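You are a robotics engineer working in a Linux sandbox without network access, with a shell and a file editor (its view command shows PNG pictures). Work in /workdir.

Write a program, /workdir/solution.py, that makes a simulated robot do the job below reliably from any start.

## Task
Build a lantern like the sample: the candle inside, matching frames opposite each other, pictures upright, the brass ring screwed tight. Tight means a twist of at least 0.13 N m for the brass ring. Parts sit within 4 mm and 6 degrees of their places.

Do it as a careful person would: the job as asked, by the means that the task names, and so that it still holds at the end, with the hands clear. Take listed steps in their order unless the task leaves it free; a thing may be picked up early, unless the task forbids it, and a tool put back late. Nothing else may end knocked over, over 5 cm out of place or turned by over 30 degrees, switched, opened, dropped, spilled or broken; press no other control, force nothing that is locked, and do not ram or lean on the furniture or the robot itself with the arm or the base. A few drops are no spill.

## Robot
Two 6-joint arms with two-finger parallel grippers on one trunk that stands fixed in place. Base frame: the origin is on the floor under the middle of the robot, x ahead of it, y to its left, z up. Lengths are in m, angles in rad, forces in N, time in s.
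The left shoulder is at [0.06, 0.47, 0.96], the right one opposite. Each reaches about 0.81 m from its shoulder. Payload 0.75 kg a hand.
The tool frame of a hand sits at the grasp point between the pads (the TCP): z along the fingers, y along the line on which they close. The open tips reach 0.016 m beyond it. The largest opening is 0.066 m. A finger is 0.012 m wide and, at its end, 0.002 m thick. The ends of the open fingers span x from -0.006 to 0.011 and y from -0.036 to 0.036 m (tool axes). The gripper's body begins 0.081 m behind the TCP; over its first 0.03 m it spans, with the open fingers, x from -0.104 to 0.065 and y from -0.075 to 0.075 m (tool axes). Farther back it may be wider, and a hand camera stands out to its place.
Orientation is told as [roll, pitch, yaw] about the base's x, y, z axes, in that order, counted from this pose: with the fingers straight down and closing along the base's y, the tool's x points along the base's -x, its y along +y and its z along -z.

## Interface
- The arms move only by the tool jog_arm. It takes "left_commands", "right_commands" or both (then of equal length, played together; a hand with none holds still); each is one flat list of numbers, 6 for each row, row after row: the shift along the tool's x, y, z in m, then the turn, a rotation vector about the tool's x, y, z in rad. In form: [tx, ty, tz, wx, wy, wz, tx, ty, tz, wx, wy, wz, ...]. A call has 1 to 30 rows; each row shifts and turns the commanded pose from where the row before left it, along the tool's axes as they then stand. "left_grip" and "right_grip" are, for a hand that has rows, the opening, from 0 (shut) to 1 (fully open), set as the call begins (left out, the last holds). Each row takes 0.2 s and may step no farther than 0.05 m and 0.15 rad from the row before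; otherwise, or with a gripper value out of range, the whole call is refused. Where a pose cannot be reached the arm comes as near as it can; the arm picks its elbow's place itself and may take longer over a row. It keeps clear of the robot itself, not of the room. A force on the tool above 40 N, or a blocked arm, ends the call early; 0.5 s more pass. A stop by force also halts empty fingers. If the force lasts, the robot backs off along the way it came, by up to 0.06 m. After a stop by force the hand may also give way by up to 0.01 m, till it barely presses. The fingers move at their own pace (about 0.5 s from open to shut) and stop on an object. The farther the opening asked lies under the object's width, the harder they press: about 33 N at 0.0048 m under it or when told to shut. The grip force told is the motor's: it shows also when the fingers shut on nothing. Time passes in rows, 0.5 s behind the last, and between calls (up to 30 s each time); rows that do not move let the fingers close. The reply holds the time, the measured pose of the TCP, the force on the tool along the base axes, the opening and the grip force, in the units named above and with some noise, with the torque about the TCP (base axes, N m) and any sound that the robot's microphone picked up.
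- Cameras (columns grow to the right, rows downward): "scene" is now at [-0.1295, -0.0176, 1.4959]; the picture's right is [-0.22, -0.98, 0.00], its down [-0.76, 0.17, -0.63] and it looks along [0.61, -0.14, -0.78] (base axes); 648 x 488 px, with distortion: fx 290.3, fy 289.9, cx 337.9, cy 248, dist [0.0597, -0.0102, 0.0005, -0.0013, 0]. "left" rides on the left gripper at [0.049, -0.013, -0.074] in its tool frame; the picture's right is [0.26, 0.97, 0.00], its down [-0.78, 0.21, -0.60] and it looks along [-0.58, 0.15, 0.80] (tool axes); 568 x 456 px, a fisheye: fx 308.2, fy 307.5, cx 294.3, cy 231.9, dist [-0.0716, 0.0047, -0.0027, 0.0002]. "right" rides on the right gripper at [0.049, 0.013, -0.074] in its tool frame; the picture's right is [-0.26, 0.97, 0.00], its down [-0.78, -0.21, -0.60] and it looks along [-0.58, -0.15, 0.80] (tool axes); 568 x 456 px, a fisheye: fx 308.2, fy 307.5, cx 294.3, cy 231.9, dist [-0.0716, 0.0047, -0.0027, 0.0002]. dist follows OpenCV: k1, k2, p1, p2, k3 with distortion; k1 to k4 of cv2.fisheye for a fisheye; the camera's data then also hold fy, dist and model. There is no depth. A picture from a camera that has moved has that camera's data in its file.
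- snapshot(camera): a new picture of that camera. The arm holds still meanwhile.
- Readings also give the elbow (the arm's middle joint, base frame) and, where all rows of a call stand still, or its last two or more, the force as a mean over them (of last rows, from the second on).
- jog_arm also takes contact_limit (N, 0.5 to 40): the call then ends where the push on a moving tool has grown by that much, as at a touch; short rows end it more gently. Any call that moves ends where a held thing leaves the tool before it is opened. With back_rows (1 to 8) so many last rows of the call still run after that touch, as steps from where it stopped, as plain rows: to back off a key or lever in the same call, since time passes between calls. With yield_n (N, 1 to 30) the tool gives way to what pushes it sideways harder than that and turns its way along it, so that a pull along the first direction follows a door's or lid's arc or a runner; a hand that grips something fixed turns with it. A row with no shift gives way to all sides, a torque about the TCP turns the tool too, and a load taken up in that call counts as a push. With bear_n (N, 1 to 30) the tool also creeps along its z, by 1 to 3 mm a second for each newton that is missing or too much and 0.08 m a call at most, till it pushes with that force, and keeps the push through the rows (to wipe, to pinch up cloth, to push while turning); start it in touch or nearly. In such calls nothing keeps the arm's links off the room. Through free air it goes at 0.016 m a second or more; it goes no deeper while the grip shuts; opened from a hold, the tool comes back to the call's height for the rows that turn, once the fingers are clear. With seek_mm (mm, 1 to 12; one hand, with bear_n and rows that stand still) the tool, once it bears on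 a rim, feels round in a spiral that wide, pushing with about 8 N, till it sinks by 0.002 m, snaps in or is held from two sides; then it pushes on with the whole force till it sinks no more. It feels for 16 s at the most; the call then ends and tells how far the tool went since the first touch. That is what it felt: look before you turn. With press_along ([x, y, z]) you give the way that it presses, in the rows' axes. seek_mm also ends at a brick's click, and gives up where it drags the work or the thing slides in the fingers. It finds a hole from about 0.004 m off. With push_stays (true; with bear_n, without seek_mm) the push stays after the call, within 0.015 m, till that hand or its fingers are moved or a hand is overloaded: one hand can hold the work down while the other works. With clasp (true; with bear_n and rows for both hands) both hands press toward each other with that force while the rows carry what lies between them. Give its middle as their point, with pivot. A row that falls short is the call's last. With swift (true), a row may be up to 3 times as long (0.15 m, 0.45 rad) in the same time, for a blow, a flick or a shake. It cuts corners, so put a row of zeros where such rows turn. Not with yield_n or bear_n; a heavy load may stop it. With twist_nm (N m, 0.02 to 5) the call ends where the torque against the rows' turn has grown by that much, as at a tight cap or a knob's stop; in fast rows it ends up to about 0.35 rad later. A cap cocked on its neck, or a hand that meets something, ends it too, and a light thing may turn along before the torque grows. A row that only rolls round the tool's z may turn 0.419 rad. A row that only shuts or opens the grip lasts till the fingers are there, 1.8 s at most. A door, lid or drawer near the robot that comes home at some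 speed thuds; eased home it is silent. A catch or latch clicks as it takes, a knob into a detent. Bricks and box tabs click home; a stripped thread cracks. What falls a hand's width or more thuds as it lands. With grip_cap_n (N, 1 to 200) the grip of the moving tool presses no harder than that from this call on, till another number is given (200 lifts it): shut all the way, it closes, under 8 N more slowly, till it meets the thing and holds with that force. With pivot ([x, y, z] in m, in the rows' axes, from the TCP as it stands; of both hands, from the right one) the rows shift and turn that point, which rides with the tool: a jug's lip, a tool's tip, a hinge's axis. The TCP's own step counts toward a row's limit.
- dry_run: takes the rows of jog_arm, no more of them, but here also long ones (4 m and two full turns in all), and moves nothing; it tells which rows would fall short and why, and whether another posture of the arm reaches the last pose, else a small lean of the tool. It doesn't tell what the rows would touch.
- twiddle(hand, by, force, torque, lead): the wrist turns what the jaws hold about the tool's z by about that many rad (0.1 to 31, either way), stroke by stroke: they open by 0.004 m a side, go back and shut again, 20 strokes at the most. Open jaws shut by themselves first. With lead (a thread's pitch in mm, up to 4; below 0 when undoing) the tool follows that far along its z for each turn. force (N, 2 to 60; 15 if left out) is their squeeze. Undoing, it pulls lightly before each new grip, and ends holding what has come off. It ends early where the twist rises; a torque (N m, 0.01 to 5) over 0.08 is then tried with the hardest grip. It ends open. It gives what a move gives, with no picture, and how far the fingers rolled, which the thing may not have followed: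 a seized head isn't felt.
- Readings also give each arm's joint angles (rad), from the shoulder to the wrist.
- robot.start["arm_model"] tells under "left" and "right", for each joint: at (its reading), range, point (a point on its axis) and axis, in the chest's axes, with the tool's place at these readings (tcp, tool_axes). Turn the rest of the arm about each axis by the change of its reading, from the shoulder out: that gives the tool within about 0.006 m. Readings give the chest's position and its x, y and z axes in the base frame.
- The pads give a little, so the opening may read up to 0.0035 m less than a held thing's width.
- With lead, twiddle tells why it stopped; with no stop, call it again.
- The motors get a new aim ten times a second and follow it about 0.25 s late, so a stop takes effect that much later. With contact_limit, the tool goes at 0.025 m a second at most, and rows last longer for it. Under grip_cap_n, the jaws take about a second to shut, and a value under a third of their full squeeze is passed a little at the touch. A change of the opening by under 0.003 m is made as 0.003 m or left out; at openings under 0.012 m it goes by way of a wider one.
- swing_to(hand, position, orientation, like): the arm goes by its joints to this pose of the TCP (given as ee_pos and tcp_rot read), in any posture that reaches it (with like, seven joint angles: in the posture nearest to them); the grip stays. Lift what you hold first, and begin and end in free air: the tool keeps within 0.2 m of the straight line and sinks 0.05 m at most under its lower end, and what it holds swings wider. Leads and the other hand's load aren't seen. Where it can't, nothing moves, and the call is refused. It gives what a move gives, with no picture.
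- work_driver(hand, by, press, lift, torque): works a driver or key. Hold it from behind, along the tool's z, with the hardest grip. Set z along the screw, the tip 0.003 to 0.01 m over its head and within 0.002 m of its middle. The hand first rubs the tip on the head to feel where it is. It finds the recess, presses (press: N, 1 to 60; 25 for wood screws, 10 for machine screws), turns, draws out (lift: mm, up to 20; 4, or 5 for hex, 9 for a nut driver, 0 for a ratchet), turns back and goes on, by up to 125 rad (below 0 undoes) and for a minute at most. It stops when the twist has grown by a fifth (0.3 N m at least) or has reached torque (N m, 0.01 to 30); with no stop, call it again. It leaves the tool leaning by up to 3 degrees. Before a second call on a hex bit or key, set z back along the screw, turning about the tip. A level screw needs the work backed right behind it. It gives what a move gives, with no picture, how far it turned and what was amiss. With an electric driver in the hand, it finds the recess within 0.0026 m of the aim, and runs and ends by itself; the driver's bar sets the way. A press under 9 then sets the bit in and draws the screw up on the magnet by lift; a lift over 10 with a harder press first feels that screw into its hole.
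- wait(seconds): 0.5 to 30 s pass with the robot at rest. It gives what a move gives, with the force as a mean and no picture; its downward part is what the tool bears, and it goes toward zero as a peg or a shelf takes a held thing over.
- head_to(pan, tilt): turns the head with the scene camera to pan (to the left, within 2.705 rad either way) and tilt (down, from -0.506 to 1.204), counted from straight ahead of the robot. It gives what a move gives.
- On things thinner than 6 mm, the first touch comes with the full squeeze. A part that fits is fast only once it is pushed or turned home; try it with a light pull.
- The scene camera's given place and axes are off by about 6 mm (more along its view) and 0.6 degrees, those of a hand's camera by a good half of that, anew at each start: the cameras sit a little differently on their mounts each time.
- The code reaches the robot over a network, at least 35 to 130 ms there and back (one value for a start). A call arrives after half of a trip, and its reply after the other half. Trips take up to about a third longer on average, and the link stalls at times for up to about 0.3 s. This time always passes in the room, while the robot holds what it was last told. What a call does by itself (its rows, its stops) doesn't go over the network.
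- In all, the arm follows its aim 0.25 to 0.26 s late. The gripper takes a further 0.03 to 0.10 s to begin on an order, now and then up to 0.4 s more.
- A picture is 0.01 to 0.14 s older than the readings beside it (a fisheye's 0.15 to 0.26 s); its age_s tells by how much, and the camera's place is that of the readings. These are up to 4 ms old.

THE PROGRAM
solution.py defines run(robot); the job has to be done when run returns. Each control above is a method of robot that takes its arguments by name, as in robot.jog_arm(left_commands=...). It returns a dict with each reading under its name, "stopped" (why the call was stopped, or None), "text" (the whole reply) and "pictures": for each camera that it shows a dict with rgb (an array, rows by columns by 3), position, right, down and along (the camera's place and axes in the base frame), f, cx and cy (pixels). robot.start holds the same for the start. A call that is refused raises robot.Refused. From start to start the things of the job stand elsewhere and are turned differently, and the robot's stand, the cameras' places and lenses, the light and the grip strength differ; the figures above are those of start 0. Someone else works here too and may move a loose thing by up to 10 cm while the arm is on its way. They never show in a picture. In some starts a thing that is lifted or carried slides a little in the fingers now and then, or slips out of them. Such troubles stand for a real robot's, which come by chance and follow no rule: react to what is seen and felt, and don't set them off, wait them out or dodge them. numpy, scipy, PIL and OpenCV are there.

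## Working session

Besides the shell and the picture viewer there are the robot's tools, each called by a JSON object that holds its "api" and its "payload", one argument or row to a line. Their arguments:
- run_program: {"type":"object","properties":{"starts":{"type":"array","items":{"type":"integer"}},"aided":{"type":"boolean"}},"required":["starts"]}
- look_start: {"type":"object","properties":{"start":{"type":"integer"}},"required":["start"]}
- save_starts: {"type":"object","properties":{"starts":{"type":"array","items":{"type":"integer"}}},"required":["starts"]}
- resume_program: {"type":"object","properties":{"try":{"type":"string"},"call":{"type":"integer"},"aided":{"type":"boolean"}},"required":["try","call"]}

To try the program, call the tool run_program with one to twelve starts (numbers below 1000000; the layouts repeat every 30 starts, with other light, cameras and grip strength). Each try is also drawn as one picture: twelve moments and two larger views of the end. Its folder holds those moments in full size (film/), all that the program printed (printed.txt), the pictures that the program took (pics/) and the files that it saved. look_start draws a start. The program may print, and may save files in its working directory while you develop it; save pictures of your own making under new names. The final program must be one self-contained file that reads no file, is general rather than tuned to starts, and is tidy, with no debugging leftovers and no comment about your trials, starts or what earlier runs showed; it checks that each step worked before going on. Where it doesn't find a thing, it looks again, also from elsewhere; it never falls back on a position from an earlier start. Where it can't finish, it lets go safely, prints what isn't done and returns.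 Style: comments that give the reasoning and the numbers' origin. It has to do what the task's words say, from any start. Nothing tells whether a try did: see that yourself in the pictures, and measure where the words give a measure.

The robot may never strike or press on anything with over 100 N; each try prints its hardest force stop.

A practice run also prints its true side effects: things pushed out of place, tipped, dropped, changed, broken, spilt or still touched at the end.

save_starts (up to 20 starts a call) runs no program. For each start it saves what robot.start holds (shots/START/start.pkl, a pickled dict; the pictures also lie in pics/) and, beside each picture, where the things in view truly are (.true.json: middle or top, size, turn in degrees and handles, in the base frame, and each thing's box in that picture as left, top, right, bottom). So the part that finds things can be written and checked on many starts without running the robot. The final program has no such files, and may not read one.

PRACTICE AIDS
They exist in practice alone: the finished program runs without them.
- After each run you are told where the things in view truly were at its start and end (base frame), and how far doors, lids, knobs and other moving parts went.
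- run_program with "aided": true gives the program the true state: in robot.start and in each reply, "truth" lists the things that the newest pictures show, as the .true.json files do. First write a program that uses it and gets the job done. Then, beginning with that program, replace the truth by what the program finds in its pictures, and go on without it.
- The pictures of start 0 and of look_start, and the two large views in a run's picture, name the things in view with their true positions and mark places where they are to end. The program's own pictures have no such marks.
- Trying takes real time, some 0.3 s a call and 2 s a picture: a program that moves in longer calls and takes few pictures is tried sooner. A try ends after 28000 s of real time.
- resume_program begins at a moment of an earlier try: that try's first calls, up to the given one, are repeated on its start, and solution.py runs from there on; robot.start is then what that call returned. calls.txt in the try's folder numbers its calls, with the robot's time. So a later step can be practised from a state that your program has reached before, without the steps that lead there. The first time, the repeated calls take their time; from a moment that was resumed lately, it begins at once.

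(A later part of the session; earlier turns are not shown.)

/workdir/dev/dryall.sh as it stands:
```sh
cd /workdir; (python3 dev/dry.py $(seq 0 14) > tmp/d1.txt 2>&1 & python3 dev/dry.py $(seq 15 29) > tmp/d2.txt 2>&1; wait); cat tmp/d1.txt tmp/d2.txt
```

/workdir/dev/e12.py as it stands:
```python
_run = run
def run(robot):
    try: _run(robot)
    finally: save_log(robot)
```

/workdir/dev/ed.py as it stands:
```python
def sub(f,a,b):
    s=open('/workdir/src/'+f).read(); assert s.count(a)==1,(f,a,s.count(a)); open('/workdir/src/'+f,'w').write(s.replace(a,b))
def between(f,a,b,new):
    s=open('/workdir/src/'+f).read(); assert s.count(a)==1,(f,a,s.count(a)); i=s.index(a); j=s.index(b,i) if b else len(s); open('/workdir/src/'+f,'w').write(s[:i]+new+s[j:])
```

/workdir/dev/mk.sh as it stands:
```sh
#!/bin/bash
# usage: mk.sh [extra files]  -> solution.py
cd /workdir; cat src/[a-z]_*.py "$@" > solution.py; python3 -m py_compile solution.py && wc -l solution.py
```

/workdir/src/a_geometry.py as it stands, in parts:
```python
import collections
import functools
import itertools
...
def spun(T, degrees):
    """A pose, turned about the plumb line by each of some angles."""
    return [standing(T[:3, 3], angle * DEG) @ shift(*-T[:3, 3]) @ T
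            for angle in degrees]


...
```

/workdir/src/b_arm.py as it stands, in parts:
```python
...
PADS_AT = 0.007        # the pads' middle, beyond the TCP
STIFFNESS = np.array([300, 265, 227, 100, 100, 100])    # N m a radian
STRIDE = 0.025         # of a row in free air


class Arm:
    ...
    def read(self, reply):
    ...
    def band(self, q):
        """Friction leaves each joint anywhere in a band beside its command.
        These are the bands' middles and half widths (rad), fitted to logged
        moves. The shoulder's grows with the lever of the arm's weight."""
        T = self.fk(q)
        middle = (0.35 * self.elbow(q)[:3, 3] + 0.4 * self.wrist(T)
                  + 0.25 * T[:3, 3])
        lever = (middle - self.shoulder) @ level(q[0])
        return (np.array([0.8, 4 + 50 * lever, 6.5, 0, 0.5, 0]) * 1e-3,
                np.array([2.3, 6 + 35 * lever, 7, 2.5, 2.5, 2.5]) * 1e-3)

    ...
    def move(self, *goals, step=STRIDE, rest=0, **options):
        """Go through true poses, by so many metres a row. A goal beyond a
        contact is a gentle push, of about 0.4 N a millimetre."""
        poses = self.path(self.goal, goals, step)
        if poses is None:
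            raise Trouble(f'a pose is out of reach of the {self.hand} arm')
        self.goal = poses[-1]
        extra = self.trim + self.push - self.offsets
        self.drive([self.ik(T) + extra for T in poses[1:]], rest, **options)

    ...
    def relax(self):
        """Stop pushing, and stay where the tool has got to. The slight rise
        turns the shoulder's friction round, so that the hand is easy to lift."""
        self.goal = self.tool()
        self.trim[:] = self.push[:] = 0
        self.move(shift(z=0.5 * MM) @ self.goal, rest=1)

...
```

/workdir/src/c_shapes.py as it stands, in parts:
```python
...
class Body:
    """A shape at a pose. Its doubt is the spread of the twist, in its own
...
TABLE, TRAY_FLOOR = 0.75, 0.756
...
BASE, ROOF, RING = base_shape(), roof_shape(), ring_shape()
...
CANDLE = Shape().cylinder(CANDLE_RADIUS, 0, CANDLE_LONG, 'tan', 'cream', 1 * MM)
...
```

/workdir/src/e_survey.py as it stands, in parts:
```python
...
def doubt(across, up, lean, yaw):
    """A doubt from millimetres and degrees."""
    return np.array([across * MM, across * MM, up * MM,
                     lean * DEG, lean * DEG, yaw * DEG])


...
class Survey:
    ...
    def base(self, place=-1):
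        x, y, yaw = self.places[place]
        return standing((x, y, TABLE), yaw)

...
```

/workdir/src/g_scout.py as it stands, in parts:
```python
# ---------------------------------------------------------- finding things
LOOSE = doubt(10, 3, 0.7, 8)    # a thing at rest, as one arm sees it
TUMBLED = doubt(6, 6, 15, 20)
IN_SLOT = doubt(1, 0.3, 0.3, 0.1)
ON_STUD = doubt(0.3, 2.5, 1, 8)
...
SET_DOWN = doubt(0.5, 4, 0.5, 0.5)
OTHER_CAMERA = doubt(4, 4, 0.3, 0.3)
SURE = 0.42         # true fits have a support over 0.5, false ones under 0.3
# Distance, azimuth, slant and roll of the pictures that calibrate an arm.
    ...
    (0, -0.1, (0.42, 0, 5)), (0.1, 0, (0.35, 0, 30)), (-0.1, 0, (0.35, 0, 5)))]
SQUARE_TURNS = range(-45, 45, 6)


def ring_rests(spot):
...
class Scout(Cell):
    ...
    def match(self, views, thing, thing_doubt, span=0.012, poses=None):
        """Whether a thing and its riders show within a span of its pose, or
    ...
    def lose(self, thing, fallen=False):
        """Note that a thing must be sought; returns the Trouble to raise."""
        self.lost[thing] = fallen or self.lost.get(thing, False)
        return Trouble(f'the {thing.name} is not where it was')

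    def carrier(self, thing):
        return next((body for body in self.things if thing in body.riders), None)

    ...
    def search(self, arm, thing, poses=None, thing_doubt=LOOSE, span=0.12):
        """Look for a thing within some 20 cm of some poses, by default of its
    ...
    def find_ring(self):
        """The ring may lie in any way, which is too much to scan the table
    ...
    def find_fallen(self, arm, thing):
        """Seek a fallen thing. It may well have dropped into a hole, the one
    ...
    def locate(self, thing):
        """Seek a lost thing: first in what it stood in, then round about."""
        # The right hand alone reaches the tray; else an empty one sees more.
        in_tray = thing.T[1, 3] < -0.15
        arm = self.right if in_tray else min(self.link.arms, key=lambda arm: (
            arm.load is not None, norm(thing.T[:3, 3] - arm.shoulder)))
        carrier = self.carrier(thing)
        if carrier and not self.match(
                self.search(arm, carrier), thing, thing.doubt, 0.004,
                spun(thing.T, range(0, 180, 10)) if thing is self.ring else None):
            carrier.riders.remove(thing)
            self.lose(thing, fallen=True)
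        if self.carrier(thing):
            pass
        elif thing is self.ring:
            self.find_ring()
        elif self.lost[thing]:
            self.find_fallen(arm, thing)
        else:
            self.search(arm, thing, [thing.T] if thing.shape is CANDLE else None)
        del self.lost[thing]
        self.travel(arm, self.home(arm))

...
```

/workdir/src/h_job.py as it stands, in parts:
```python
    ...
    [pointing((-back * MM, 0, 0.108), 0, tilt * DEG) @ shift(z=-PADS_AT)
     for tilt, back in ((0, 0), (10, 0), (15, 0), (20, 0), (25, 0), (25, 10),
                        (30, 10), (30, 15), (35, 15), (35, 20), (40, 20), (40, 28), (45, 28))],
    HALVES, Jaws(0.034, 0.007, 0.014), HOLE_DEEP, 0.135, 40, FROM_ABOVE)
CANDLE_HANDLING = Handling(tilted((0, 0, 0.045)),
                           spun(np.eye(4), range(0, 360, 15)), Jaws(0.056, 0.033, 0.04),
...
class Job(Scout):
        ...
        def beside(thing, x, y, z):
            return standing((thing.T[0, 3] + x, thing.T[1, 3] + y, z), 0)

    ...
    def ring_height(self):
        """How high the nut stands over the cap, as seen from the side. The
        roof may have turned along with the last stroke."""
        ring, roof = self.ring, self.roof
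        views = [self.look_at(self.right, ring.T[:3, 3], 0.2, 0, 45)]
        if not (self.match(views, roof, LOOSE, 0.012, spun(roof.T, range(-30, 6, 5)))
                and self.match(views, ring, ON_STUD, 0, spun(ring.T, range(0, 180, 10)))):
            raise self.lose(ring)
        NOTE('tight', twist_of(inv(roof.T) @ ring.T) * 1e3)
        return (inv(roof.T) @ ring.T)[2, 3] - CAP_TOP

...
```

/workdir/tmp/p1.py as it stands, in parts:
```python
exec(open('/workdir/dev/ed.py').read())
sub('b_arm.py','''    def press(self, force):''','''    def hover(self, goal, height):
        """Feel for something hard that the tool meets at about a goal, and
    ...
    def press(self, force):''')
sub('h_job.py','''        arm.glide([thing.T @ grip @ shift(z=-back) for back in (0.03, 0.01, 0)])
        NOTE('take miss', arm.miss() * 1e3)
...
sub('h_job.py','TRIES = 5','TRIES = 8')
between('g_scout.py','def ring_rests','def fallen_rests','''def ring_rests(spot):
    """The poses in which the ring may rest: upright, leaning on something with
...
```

```bash
cd /workdir && grep -c "The lantern is built" tmp/d1.txt tmp/d2.txt; sed -n '1,/^class Body/p' src/c_shapes.py; sed -n '1,/^def scan/p' src/d_vision.py; cat src/e_survey.py
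```

```text
tmp/d1.txt:15
tmp/d2.txt:15

# ------------------------------------------------------------------ shapes

def box(length, width, low, high, x=0.0, y=0.0):
    return [(x + i * length / 2, y + j * width / 2, z)
            for i in (-1, 1) for j in (-1, 1) for z in (low, high)]


class Shape:
    """A rigid model: convex solids, which hide and block, and points along
    its edges, which are sought in pictures. Each point has the way its edge
    runs, the normals of the two faces that meet there, and a colour. A point
    with a radius lies on the centre line of a round part instead."""

    def __init__(self):
        self.solids, self.corners, self.colours = [], [], []
        self.points = np.zeros((0, 13))
        self.dots = np.zeros((0, 3))        # along the solids' edges

    def point(self, at, along, first, second, colour, radius=0.0):
        self.points = np.vstack([self.points,
                                 np.r_[at, along, first, second, radius]])
        self.colours.append(colour)

    def edge(self, a, b, first, second, colour, radius=0.0, pitch=4 * MM):
        a, b = np.array(a), np.array(b)
        inset = 2.5 * MM / norm(b - a)          # blur rounds the corners off
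        for s in np.linspace(inset, 1 - inset, int(norm(b - a) / pitch) + 1):
            self.point(a + s * (b - a), unit(b - a), first, second, colour,
                       radius)

    def solid(self, corners, colour=None):
        hull = ConvexHull(corners)
        self.corners.append(np.array(corners))
        # The planes of its bounding box tell the gap off a sharp edge better.
        bounds = np.column_stack([np.vstack([np.eye(3), -np.eye(3)]),
                                  np.r_[-hull.max_bound, hull.min_bound]])
        self.solids.append(np.unique(
            np.vstack([hull.equations, bounds]).round(6) + 0.0, axis=0))
        normals = hull.equations[:, :3]
        for i, others in enumerate(hull.neighbors):
            for k, j in enumerate(others):
                if i < j and normals[i] @ normals[j] < 0.99:
                    a, b = hull.points[np.delete(hull.simplices[i], k)]
                    self.dots = np.vstack([self.dots, np.linspace(
                        a, b, int(norm(b - a) / 0.015) + 2)])
                    if colour and norm(b - a) > 7 * MM:
                        self.edge(a, b, normals[i], normals[j], colour)
        self.dots = np.unique(self.dots.round(5), axis=0)
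        self.middle = self.dots.mean(axis=0)
        self.radius = norm(self.dots - self.middle).max()
        return self

    def outside(self, points):
        """How far the nearest point lies outside (less, off a corner)."""
        return min((planes[:, :3] @ points.T + planes[:, 3:]).max(0).min()
                   for planes in self.solids)

    def hole(self, T, length, width, colour):
        """The rim of an oblong hole in the face that is T's x-y plane."""
        corners = carry(T, [(i * length / 2, j * width / 2, 0) for i, j in
                            ((-1, -1), (1, -1), (1, 1), (-1, 1))])
        for a, b in zip(corners, np.roll(corners, -1, axis=0)):
            self.edge(a, b, T[:3, 2], np.cross(T[:3, 2], unit(b - a)), colour)

    def rim(self, radius, z, face, outward, colour):
        for angle in np.arange(32) * np.pi / 16:
            out = level(angle)
            self.point(radius * out + z * Z, np.cross(Z, out), face * Z,
                       outward * out, colour)

    def cylinder(self, radius, low, high, colour, top_colour, bevel=0.0):
        self.solid([radius * level(angle) + z * Z for z in (low, high)
                    for angle in np.arange(12) * np.pi / 6])
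        self.rim(radius, low, -1, 1, colour)
        self.rim(radius - bevel, high, 1, 1, top_colour)
        for side in (-1, 1):
            self.edge(low * Z, high * Z, Z, Z, colour, side * radius, 2 * MM)
        return self

    def add(self, other, T):
        for corners in other.corners:
            self.solid(carry(T, corners))
        points = other.points.copy()
        for k in range(0, 12, 3):
            points[:, k:k + 3] = points[:, k:k + 3] @ T[:3, :3].T
        points[:, :3] += T[:3, 3]
        self.points = np.vstack([self.points, points])
        self.colours += other.colours
        return self


class Body:

# ------------------------------------------------------------------ seeing

def soft(x):
    return 0.5 + 0.5 * np.tanh(x)


class View:
    """A hand camera's picture, with the pose that it was taken from."""

    def __init__(self, picture, T, doubt):
        self.T, self.doubt = T, doubt
        self.focal = np.array([picture['f'], picture['fy']], np.float32)
        self.centre = np.array([picture['cx'], picture['cy']], np.float32)
        self.lens = [float(k) for k in picture['dist']]
        self.rgb = cv2.GaussianBlur(picture['rgb'].astype(np.float32) + 6,
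                                    (0, 0), 0.6)
        rows, columns = np.indices(self.rgb.shape[:2])
        # The fisheye's picture ends in a circle of some 290 px.
        self.free = (np.hypot(columns - self.centre[0], rows - self.centre[1])
                     < 280).astype(np.uint8)
        self.free[:4] = self.free[-4:] = self.free[:, :4] = self.free[:, -4:] = 0
        self.near = []          # bodies that hide things from this camera
        self.likes, self.maps = {}, {}

    def project(self, P):
        """Pixels of points in the camera's axes (OpenCV's fisheye model)."""
        r = np.hypot(P[..., 0], P[..., 1]) + 1e-9
        angle = np.minimum(np.arctan2(r, P[..., 2]), 1.5)
        a2, k = angle * angle, self.lens
        bent = angle * (1 + a2 * (k[0] + a2 * (k[1] + a2 * (k[2] + a2 * k[3]))))
        return P[..., :2] * (bent / r)[..., None] * self.focal + self.centre

    def index(self, pixels):
        high, wide = self.free.shape
        return ((pixels[..., 1] + 0.5).astype(np.int32).clip(0, high - 1),
                (pixels[..., 0] + 0.5).astype(np.int32).clip(0, wide - 1))

    def blank(self, shape, T):
        """Leave out the part of the picture that a shape covers."""
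        for corners in shape.corners:
            P = carry(inv(self.T) @ T, corners)
            P = np.vstack([(P[:, None] * s + P * (1 - s)).reshape(-1, 3)
                           for s in (0.15, 0.3, 0.5)])
            P = P[P[:, 2] > 0.3 * norm(P)]
            if len(P):
                outline = cv2.convexHull(self.project(P).astype(np.int32))
                cv2.fillConvexPoly(self.free, outline, 0)
                cv2.polylines(self.free, [outline], True, 0, 9)

    def like(self, colour):
        """How much each pixel looks like a colour, from 0 to 1. Ratios of the
        channels are used, since light and exposure vary; the limits lie
        midway between the parts' colours and those of their surroundings."""
        if colour not in self.likes:
            r, g, b = cv2.split(cv2.log(self.rgb))
            rg, gb = r - g, g - b
            if colour == 'red':
                like = soft((rg - 0.62) / 0.2)
            elif colour == 'green':
                like = soft((-rg - 0.2) / 0.15)
            elif colour == 'brass':
                like = soft((gb - rg - 0.32) / 0.1) * soft((0.4 - abs(rg - 0.25)) / 0.1)
            elif colour == 'yellow':    # brass that mirrors the red roof
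                like = soft((gb - 0.35) / 0.1)
            elif colour == 'white':
                like = soft((0.3 - abs(rg + gb)) / 0.12) * soft((g - 4) / 0.3)
            elif colour == 'cream':
                like = (soft((0.3 - abs(rg + gb)) / 0.08)
                        * soft((g - cv2.blur(g, (61, 61)) - 0.15) / 0.1))
            elif colour == 'tan':
                like = soft((0.14 - abs(gb - 0.33)) / 0.05) * soft((0.3 - rg) / 0.06)
            else:       # the base's wood, which is brighter than its holes
                like = (soft((rg + gb - 0.35) / 0.15) * soft((0.7 - rg) / 0.15)
                        * soft((r - cv2.blur(r, (13, 13))) / 0.06 + 0.5))
            self.likes[colour] = like.astype(np.float32)
        return self.likes[colour]

    def spots(self, colour, height):
        """The places, at a height, of the largest patches of a colour."""
        patches = cv2.morphologyEx((self.like(colour) > 0.5) * self.free,
                                   cv2.MORPH_CLOSE, np.ones((7, 7)))
        _, _, sizes, middles = cv2.connectedComponentsWithStats(patches)
        found = []
        for k in np.argsort(-sizes[1:, 4])[:6] + 1:
            ray = self.T[:3, :3] @ np.r_[cv2.fisheye.undistortPoints(
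                ((middles[k] - self.centre) / self.focal)[None, None],
                np.eye(3), np.array(self.lens)).ravel(), 1]
            if sizes[k, 4] > 30 and ray[2] < 0:
                found.append(self.T[:3, 3] + ray * (height - self.T[2, 3]) / ray[2])
        return found

    def edge_maps(self, colour):
        """For 12 outward directions, how near each pixel is to such an edge
        of that colour. They serve the coarse search."""
        if colour not in self.maps:
            like, size = self.like(colour), self.free.shape[::-1]
            smooth = cv2.GaussianBlur(self.rgb, (0, 0), 0.8)
            bright = smooth.mean(axis=2) + 20
            dx = cv2.Sobel(smooth, cv2.CV_32F, 1, 0) / 4
            dy = cv2.Sobel(smooth, cv2.CV_32F, 0, 1) / 4
            maps = []
            for angle in np.arange(12) * np.pi / 6:
                c, s = float(np.cos(angle)), float(np.sin(angle))
                across = cv2.transform(abs(dx * c + dy * s)
                                       - 0.6 * abs(dy * c - dx * s),
                                       np.ones((1, 3)) / 2)
                inner, outer = [cv2.warpAffine(
                    like, np.array([[1, 0, k * c], [0, 1, k * s]]), size)
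                    for k in (2, -2)]
                weight = edge_weight(across.clip(0) / bright, inner, outer)
                weight = cv2.dilate(weight * self.free, np.ones((3, 3)))
                maps.append(cv2.GaussianBlur(weight, (0, 0), 1.5))
            self.maps[colour] = np.array(maps)
        return self.maps[colour]

    def outline(self, shape, T, others=(), every=1):
        """The edge points of a shape that should show from here: their places
        in its own axes, pixels, outward normals in the picture and colours."""
        points = shape.points[::every]
        P, along, first, second = (points[:, k:k + 3] for k in (0, 3, 6, 9))
        radius = points[:, 12:]
        eye = carry(inv(T), self.T[:3, 3])
        sight = unit(eye - P)
        facing = np.column_stack([(first * sight).sum(1),
                                  (second * sight).sum(1)])
        # Outward is away from the face that is turned most to the camera,
        # and always away from a top face.
        own = (facing[:, 0] > facing[:, 1]) | ((first[:, 2] > 0.99)
                                               & (facing[:, 0] > 0.1))
        out = np.where(own[:, None], second, first)
        out -= (out * first).sum(1)[:, None] * first * own[:, None]
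        out -= (out * second).sum(1)[:, None] * second * ~own[:, None]
        side = unit(np.cross(along, sight))
        slope = radius / norm(eye - P)[:, None]
        P = P + radius * (side * np.sqrt(1 - slope ** 2) + sight * slope)
        out = np.where(radius != 0, side * np.sign(radius), out)
        # A crease between two faces in view stands out only if it is sharp,
        # and if neither face is seen at a graze.
        crease = (facing.min(1) > 0.1) & ((first * second).sum(1) < 0.3)
        shown = np.where(radius[:, 0] != 0, abs((along * sight).sum(1)) < 0.96,
                         crease | ((facing.max(1) > 0) & (facing.min(1) < 0)))
        shown &= ~hidden(shape, eye, P)
        for other in (*others, *self.near):
            to_other = inv(other.T) @ T
            shown &= ~hidden(other.shape, carry(to_other, eye),
                             carry(to_other, P))
        to_camera = inv(self.T) @ T
        pixels, ahead, beside = (self.project(carry(to_camera, P + 1e-4 * d))
                                 for d in (0, along, out))
        normals = unit(ahead - pixels)[:, ::-1] * [-1, 1]
        normals *= np.sign(((beside - pixels) * normals).sum(1))[:, None]
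        colours = np.array(shape.colours[::every])
        # Points crowd on an edge that is seen end on, and then count less:
        # one that has 4 px to itself, at a pitch of 4 mm, counts as 1.
        shares = (norm(ahead - pixels) * 10).clip(0, 1.5)
        return [a[shown] for a in (P, pixels, normals, colours, shares)]

    def edges_across(self, pixels, normals, colours, reach):
        """Where edges cross each normal within reach (px), and their worth."""
        steps = np.arange(-reach - 2, reach + 2.1, 0.5)
        line = pixels[:, None] + normals[:, None] * steps[:, None]
        sideways = normals[:, None, ::-1] * [-1.3, 1.3]

        def sample(picture):
            return sum(cv2.remap(picture, (line + k * sideways).astype(np.float32),
                                 None, cv2.INTER_CUBIC) for k in (-1, 0, 1)) / 3

        rgb, like = sample(self.rgb), np.zeros(line.shape[:2])
        for colour in set(colours):
            like[colours == colour] = sample(self.like(colour))[colours == colour]
        rise = norm(rgb[:, 4:] - rgb[:, :-4])
        before, peak, after = rise[:, 1:-3], rise[:, 2:-2], rise[:, 3:-1]
        at = steps[4:-4] + 0.25 * (before - after) / np.minimum(
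            before - 2 * peak + after, -1e-6)
        worth = edge_weight(peak / (rgb[:, 4:-4].mean(axis=2) + 20),
                            like[:, :-8], like[:, 8:])
        worth *= ((peak >= before) & (peak > after)
                  & self.free[self.index(line[:, 4:-4])].astype(bool))
        return at.clip(-reach - 1, reach + 1), worth.clip(0)


def edge_weight(contrast, inner, outer):
    """An edge counts if it stands out of the grain and has the part's colour
    inside, and the more if it has another colour outside."""
    square = contrast * contrast
    return square / (square + 0.012) * inner * (1 - 0.6 * outer)


def hidden(shape, eye, points):
    """Which points lie behind one of a shape's solids, seen from the eye."""
    result = np.zeros(len(points), bool)
    for planes in shape.solids:
        start = planes[:, :3] @ eye + planes[:, 3] + 0.3 * MM
        rate = (points - eye) @ planes[:, :3].T + 1e-12
        s = -start / rate
        result |= (np.where(rate < 0, s, 0).max(1).clip(0)
                   < np.where(rate > 0, s, 1).min(1).clip(None, 1))
    return result


def sliding(P, gradients):
    """How pixels move along their normals with a twist of the points."""
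    return np.hstack([gradients, np.cross(P, gradients)])


def fit(views, bodies, others=(), reaches=(6, 3, 2, 2)):
    """Move bodies and cameras, within their doubts, till the bodies' edges lie
    on the pictures' edges. Each point is drawn to all edges near it, by their
    worth, and "near" shrinks round by round, so that a wrong edge next to the
    right one does no harm. A last unknown takes up the 0.3 px by which blur
    shifts all edges in or out. Returns the covariance of the twists."""
    movers = list(bodies) + list(views)
    starts = [mover.T for mover in movers]
    prior = 1 / np.concatenate([mover.doubt for mover in movers] + [[0.3]]) ** 2
    for reach in reaches:
        blocks, masked = [], np.zeros(len(bodies))
        for v, view in enumerate(views, len(bodies)):
            for b, body in enumerate(bodies):
                rest = [o for o in (*bodies, *others) if o is not body]
                found = view.outline(body.shape, body.T, rest)
                free = view.free[view.index(found[1])] > 0
                masked[b] += (~free).sum()
                if not free.any():
                    continue
                P, pixels, normals, colours, shares = (a[free] for a in found)
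                to_camera = inv(view.T) @ body.T
                C = carry(to_camera, P)
                G = np.column_stack([((view.project(C + d) - pixels) * normals)
                                     .sum(1) / 1e-6 for d in np.eye(3) * 1e-6])
                J = np.zeros((len(P), len(prior)))
                J[:, -1] = 1
                J[:, 6 * b:6 * b + 6] = sliding(P, G @ to_camera[:3, :3])
                J[:, 6 * v:6 * v + 6] = -sliding(C, G)
                blocks.append((J, np.full(len(P), b), shares, *view.edges_across(
                    pixels, normals, colours, reach)))
        if not blocks:
            for body in bodies:
                body.support = 0
            return np.diag(1 / prior[:-1])
        J, owner, shares, at, worth = (np.concatenate(a) for a in zip(*blocks))
        done = np.concatenate([twist_of(inv(start) @ mover.T)
                               for start, mover in zip(starts, movers)] + [[0]])
        x = np.zeros(len(prior))
        for near in np.geomspace(reach / 2, max(reach / 5, 0.6), 8):
            pull = worth * np.exp(-0.5 * ((at - (J @ x)[:, None]) / near) ** 2)
            total = pull.sum(1) + 1e-9
            weight = shares * total / (total + 0.15) / max(near, 1)
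            H = J.T @ (J * weight[:, None]) + np.diag(prior)
            x = np.linalg.solve(
                H, J.T @ (weight * (pull * at).sum(1) / total) - prior * done)
        for mover, six in zip(movers, x[:-1].reshape(-1, 6)):
            mover.T = mover.T @ twist(six)
    for b, body in enumerate(bodies):
        # A few points fit anywhere, so those out of view count a little too.
        mine = shares * (owner == b)
        body.support = (mine @ (total / 0.2).clip(0, 1)
                        / (mine.sum() + 0.15 * masked[b] + 15))
    return np.linalg.inv(H)[:-1, :-1]


def scan(views, shape, poses, span, others=()):

# ------------------------------------------------------------- calibration

def doubt(across, up, lean, yaw):
    """A doubt from millimetres and degrees."""
    return np.array([across * MM, across * MM, up * MM,
                     lean * DEG, lean * DEG, yaw * DEG])


FIXED = doubt(0.01, 0.01, 0.01, 0.01)
RAW_CAMERA = doubt(20, 20, 4, 4)        # "2 to 6 degrees" off the readings
SURVEYED_CAMERA = doubt(0.8, 0.8, 0.2, 0.2)


class Survey:
    """Finds each arm's joint offsets and camera mount from pictures of the
    lantern's base, whose many sharp edges fix the camera's pose to about
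    0.1 mm. Those 12 numbers an arm explain it to about 0.4 mm."""

    def __init__(self, arms):
        self.arms = arms
        self.places = []        # x, y and yaw, for each place the base has had
        self.sights = []
        self.found = np.zeros((len(arms), 12))
        self.moved = True       # whether the base needs a new place
        self.misfits = None

    def forget(self, arm):
        """Drop an arm's views, if it has any: they have not worked out."""
        kept = [sight for sight in self.sights if sight[0] is not arm]
        if len(kept) < len(self.sights):
            self.sights, self.moved = kept, True

    def agrees(self, arm):
        """Whether an arm's views fit together, once the worst one is left out
        if need be. Good ones are off by up to 5 times their spread."""
        for last_chance in (False, True):
            misfit, k = max((norm(self.misfits[k]), k) for k, sight
                            in enumerate(self.sights) if sight[0] is arm)
            NOTE('survey worst', misfit)
            if misfit < 10 or last_chance:
                return misfit < 10
            del self.sights[k]
            self.solve()

    def base(self, place=-1):
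        x, y, yaw = self.places[place]
        return standing((x, y, TABLE), yaw)

    def add(self, arm, base, camera, cov):
        """Take in the poses that a fit has given the base and an arm's camera."""
        if self.moved:
            self.places.append([base[0, 3], base[1, 3], heading(base[:, 0])])
            self.moved = False
        base = max((base @ quarter for quarter in QUARTERS),
                   key=lambda T: T[:3, 0] @ self.base()[:3, 0])
        left_over = np.diag(doubt(0.4, 0.4, 0.1, 0.1) ** 2)
        whiten = np.linalg.inv(np.linalg.cholesky(cov + left_over))
        self.sights.append((arm, arm.q, len(self.places) - 1,
                            inv(camera) @ base, whiten))
        self.solve()

    def solve(self):
        spread = np.r_[[0.03] * 6, doubt(4, 4, 0.5, 0.5)]

        def residuals(x):
            self.found, self.places = x[:24].reshape(2, 12), list(x[24:].reshape(-1, 3))
            parts = [(self.found / spread).ravel()]
            for arm, q, place, back, whiten in self.sights:
                offsets, slip = self.found[self.arms.index(arm)].reshape(2, 6)
                camera = arm.fk(q + offsets) @ arm.told_mount @ twist(slip)
                parts.append(whiten @ twist_of(back @ inv(self.base(place)) @ camera))
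            return np.concatenate(parts)

        best = least_squares(residuals, np.r_[self.found.ravel(), np.ravel(self.places)],
                             loss='soft_l1', f_scale=3, x_scale=0.01, ftol=1e-3,
                             max_nfev=8)
        self.misfits = residuals(best.x)[24:].reshape(-1, 6)
        for arm, found in zip(self.arms, self.found):
            arm.goal = arm.fk(arm.ik(arm.goal) - arm.offsets + found[:6])
            arm.offsets = found[:6]
            arm.mount = arm.told_mount @ twist(found[6:])
```

```bash
cd /workdir && cat src/[a-z]_*.py | grep -v '^\s*NOTE(' | awk 'length>88 {print length": "$0}'; python3 -m pyflakes --version 2>&1 | head -1; python3 -m pycodestyle --version 2>&1 | head -1
```

```text
89:         best = least_squares(residuals, np.r_[self.found.ravel(), np.ravel(self.places)],
98:         if not (self.match(views, thing, ON_STUD if thing is self.ring else IN_SLOT, 0) if carrier
95:                         (30, 10), (30, 15), (35, 15), (35, 20), (40, 20), (40, 28), (45, 28))],
102:         self.ring = Body('ring', RING, beside(self.roof, -0.04, 0.125, TRAY_FLOOR), doubt(3, 3, 2, 5))
90:                 and self.match(views, ring, ON_STUD, 0, spun(ring.T, range(0, 180, 10)))):
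python3.13: No module named pyflakes
python3.13: No module named pycodestyle
```

```bash
cd /workdir && cat > tmp/p2.py <<'E'
exec(open('/workdir/dev/ed.py').read())
sub('a_geometry.py','import collections\n','''"""Builds the lantern from its base, candle, posts, frames, roof and ring.

The arms lie some degrees off their readings and have no force sensor, while
the parts fit their holes to 0.4 mm. So the work is done by sight:

- Edge models of the parts are fitted to the hand cameras' pictures.
- Each arm is first calibrated on pictures of the lantern's base.
- One hand sets a part down while the other hand's camera watches it.
- Each step is checked. One that has not worked raises Trouble; what has been
  moved or dropped is then sought, and the step is taken up again.

Lengths are in m and angles in rad, unless a comment or a factor says else.
"""
import collections
''')
sub('e_survey.py','''        best = least_squares(residuals, np.r_[self.found.ravel(), np.ravel(self.places)],
                             loss='soft_l1', f_scale=3, x_scale=0.01, ftol=1e-3,
                             max_nfev=8)''','''        guess = np.r_[self.found.ravel(), np.ravel(self.places)]
        best = least_squares(residuals, guess, loss='soft_l1', f_scale=3,
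                             x_scale=0.01, ftol=1e-3, max_nfev=8)''')
sub('e_survey.py','''        spread = np.r_[[0.03] * 6, doubt(4, 4, 0.5, 0.5)]
''','''        # Offsets of 0.03 rad a joint add up to the "2 to 6 degrees"; a camera's
        # mount is off by "a good half" of 6 mm and 0.6 degrees.
        spread = np.r_[[0.03] * 6, doubt(4, 4, 0.5, 0.5)]
''')
sub('e_survey.py','''            self.found, self.places = x[:24].reshape(2, 12), list(x[24:].reshape(-1, 3))
''','''            self.found = x[:24].reshape(2, 12)
            self.places = list(x[24:].reshape(-1, 3))
''')
sub('g_scout.py','''        if not (self.match(views, thing, ON_STUD if thing is self.ring else IN_SLOT, 0) if carrier
                else self.match(views, thing, thing.doubt)):
            raise self.lose(thing)
''','''        held = ON_STUD if thing.shape is RING else IN_SLOT
        if not self.match(views, thing, *((held, 0) if carrier else (thing.doubt,))):
            raise self.lose(thing)
''')
sub('g_scout.py','''        if self.carrier(thing):
            pass
        elif thing is self.ring:
            self.find_ring()
        elif self.lost[thing]:
            self.find_fallen(arm, thing)
        else:
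            self.search(arm, thing, [thing.T] if thing.shape is CANDLE else None)
''','''        if not self.carrier(thing):
            if thing.shape is RING:
                self.find_ring()
            elif self.lost[thing]:
                self.find_fallen(arm, thing)
            else:
                self.search(arm, thing, [thing.T] if thing.shape is CANDLE else None)
''')
sub('g_scout.py','spun(thing.T, range(0, 180, 10)) if thing is self.ring else None):','spun(thing.T, RING_TURNS) if thing.shape is RING else None):')
sub('g_scout.py','SQUARE_TURNS = range(-45, 45, 6)\n','SQUARE_TURNS = range(-45, 45, 6)\nRING_TURNS = range(0, 180, 10)\n')
sub('g_scout.py','''LOOSE = doubt(10, 3, 0.7, 8)    # a thing at rest, as one arm sees it
''','''# How far a fit may move a thing. Each doubt is the play that it has there.
LOOSE = doubt(10, 3, 0.7, 8)    # a thing at rest, as one arm sees it
''')
sub('g_scout.py','OTHER_CAMERA = doubt(4, 4, 0.3, 0.3)\n','OTHER_CAMERA = doubt(4, 4, 0.3, 0.3)    # a calibration holds to 2-5 mm elsewhere\n')
sub('h_job.py','''        if not (self.match(views, roof, LOOSE, 0.012, spun(roof.T, range(-30, 6, 5)))
                and self.match(views, ring, ON_STUD, 0, spun(ring.T, range(0, 180, 10)))):
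''','''        if not (self.match(views, roof, LOOSE, 0.012, spun(roof.T, range(-30, 6, 5)))
                and self.match(views, ring, ON_STUD, 0, spun(ring.T, RING_TURNS))):
''')
sub('h_job.py','''     for tilt, back in ((0, 0), (10, 0), (15, 0), (20, 0), (25, 0), (25, 10),
                        (30, 10), (30, 15), (35, 15), (35, 20), (40, 20), (40, 28), (45, 28))],
''','''     for tilt, back in ((0, 0), (10, 0), (15, 0), (20, 0), (25, 0), (25, 10),
                        (30, 10), (30, 15), (35, 15), (35, 20), (40, 20),
                        (40, 28), (45, 28))],
''')
sub('h_job.py','''        self.ring = Body('ring', RING, beside(self.roof, -0.04, 0.125, TRAY_FLOOR), doubt(3, 3, 2, 5))
''','''        self.ring = Body('ring', RING, beside(self.roof, -0.04, 0.125, TRAY_FLOOR),
                         doubt(3, 3, 2, 5))
''')
sub('b_arm.py','''STIFFNESS = np.array([300, 265, 227, 100, 100, 100])    # N m a radian
STRIDE = 0.025         # of a row in free air
''','''STRIDE = 0.025         # of a row in free air: half of what a row may be
# N m a radian, from the torque that a joint reads against its lag when blocked.
STIFFNESS = np.array([300, 265, 227, 100, 100, 100])
''')
sub('b_arm.py','''        These are the bands' middles and half widths (rad), fitted to logged
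        moves. The shoulder's grows with the lever of the arm's weight."""''','''        These are the bands' middles and half widths, as reading less command.
        The shoulder's grows with the lever of the arm's weight."""''')
sub('b_arm.py','''        contact is a gentle push, of about 0.4 N a millimetre."""''','''        contact is a gentle push, of 0.4 to 3 N a millimetre."""''')
sub('b_arm.py','''        """Stop pushing, and stay where the tool has got to. The slight rise
        turns the shoulder's friction round, so that the hand is easy to lift."""''','''        """Stop pushing, and stay where the tool has got to. The slight rise
        turns the shoulder's friction round, which would keep up the push."""''')
E
python3 tmp/p2.py && cat dev/dry.py | head -60
```

```text
# dry run of solution.py on the kinematic fake, with vision replaced by the truth
import os,sys,traceback; sys.path.insert(0,'/workdir/dev'); os.makedirs(f'/workdir/tmp/dry{sys.argv[1]}',exist_ok=True); os.chdir(f'/workdir/tmp/dry{sys.argv[1]}')
exec(open('/workdir/dev/off.py').read()); import fake
for s in map(int,sys.argv[1:]):
    ns={}; exec(compile(open('/workdir/solution.py').read(),'solution.py','exec'),ns); seen=set(); rng=np.random.default_rng(s); S=s; s%=30
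    def find_(views,body,*a,**k):
        n={'base':'lantern base','board':'slotted board','roof':'lantern roof','candle':'cream candle','ring':'brass ring','sample':'sample lantern'}.get(body.name)
        body.support=1
        if n and n not in seen:
            seen.add(n)
            if n=='sample lantern':
                try: body.T=TT(one(s,n),.897)
                except IndexError: body.T=TT(one(s,'lantern roof'),.897); body.T=shift(y=-.2)@body.T@turn(rng.uniform(0,2)*Z)
            elif n=='brass ring':
                t=one(s,n); body.T=standing(t['centre'],t['yaw']*DEG)@turn(t['tilt']*DEG*X)@shift(z=-.0237)
            else: body.T=TT(one(s,n),.756 if n in('lantern roof','cream candle') else .75) if s!=27 or n!='slotted board' else standing((.49,.2,.75),-1.57)
        elif n=='brass ring' and 5*DEG<lean_of(body.T)<30*DEG: body.T=standing((*body.T[:2,3],.756),heading(body.T[:,0]))
        elif 'frame' in body.name and not ns['CELL'][0].things: body.support=1-.5*((len(ns['CELL'][0].board.riders)<6)!=('white' in body.name))
        return np.eye(12)*1e-4
    ns['find']=find_; ns['fit']=lambda v,b,*a,**k: [find_(v,x) for x in b][0]
    ns['View'].spots=lambda self,c,h:[np.array(one(s,'brass ring')['centre']) if 'brass ring' not in seen else ns['CELL'][0].ring.T[:3,3]]
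    ns['Arm'].band=lambda self,q:(np.zeros(6),np.zeros(6)); ns['STIFFNESS']=1e9; ns['save_log']=lambda r:0
    ns['Survey'].add=lambda self,arm,base,*a: setattr(self,'b',base); ns['Survey'].base=lambda self:self.b; ns['Survey'].agrees=lambda *a:True; ns['scan']=lambda *a:[]
    t0=time.time(); R=fake.Robot(s,ns,None); R.turn_left=rng.uniform(2,2.5)*2*np.pi
    take=ns['Job'].take
    def take_(self,arm,thing,grip,jaws,*a): R.want=jaws.least+.002; return take(self,arm,thing,grip,jaws,*a)
    ns['Job'].take=take_
    roll=ns['Arm'].roll
    def roll_(self,angle):
        R.turn_left-=angle; roll(self,angle); self.torque=np.array([0,0,.5*(R.turn_left<0)])
    ns['Arm'].roll=roll_
    try: ns['run'](R)
    except Exception: traceback.print_exc()
    print(S,'calls',R.n,round(time.time()-t0,1),' '.join(l.split('=====')[1].strip().replace('tilt ','').replace(' 0 0',' 0').replace('left','L').replace('right','R').replace('white ','').replace('green ','').replace('frame','f').replace('post','p')+',' for l in open(ns['_notes'].name) if '=====' in l),flush=True)
```

```bash
cd /workdir && cat > tmp/p3.py <<'E'
exec(open('/workdir/dev/ed.py').read())
sub('b_arm.py','''# N m a radian, from the torque that a joint reads against its lag when blocked.
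''','''# N m a radian: torque over lag with the tool blocked (the wrist's are rough).
''')
E
python3 tmp/p3.py && dev/mk.sh dev/dbg.py dev/e12.py && sh dev/dryall.sh > tmp/dall.txt 2>&1; grep -c "The lantern is built" tmp/dall.txt; grep -v -E "^The lantern is built|calls" tmp/dall.txt | head; mkdir -p bak/src_026 && cp src/* bak/src_026/
```

```text
2178 solution.py
30
```

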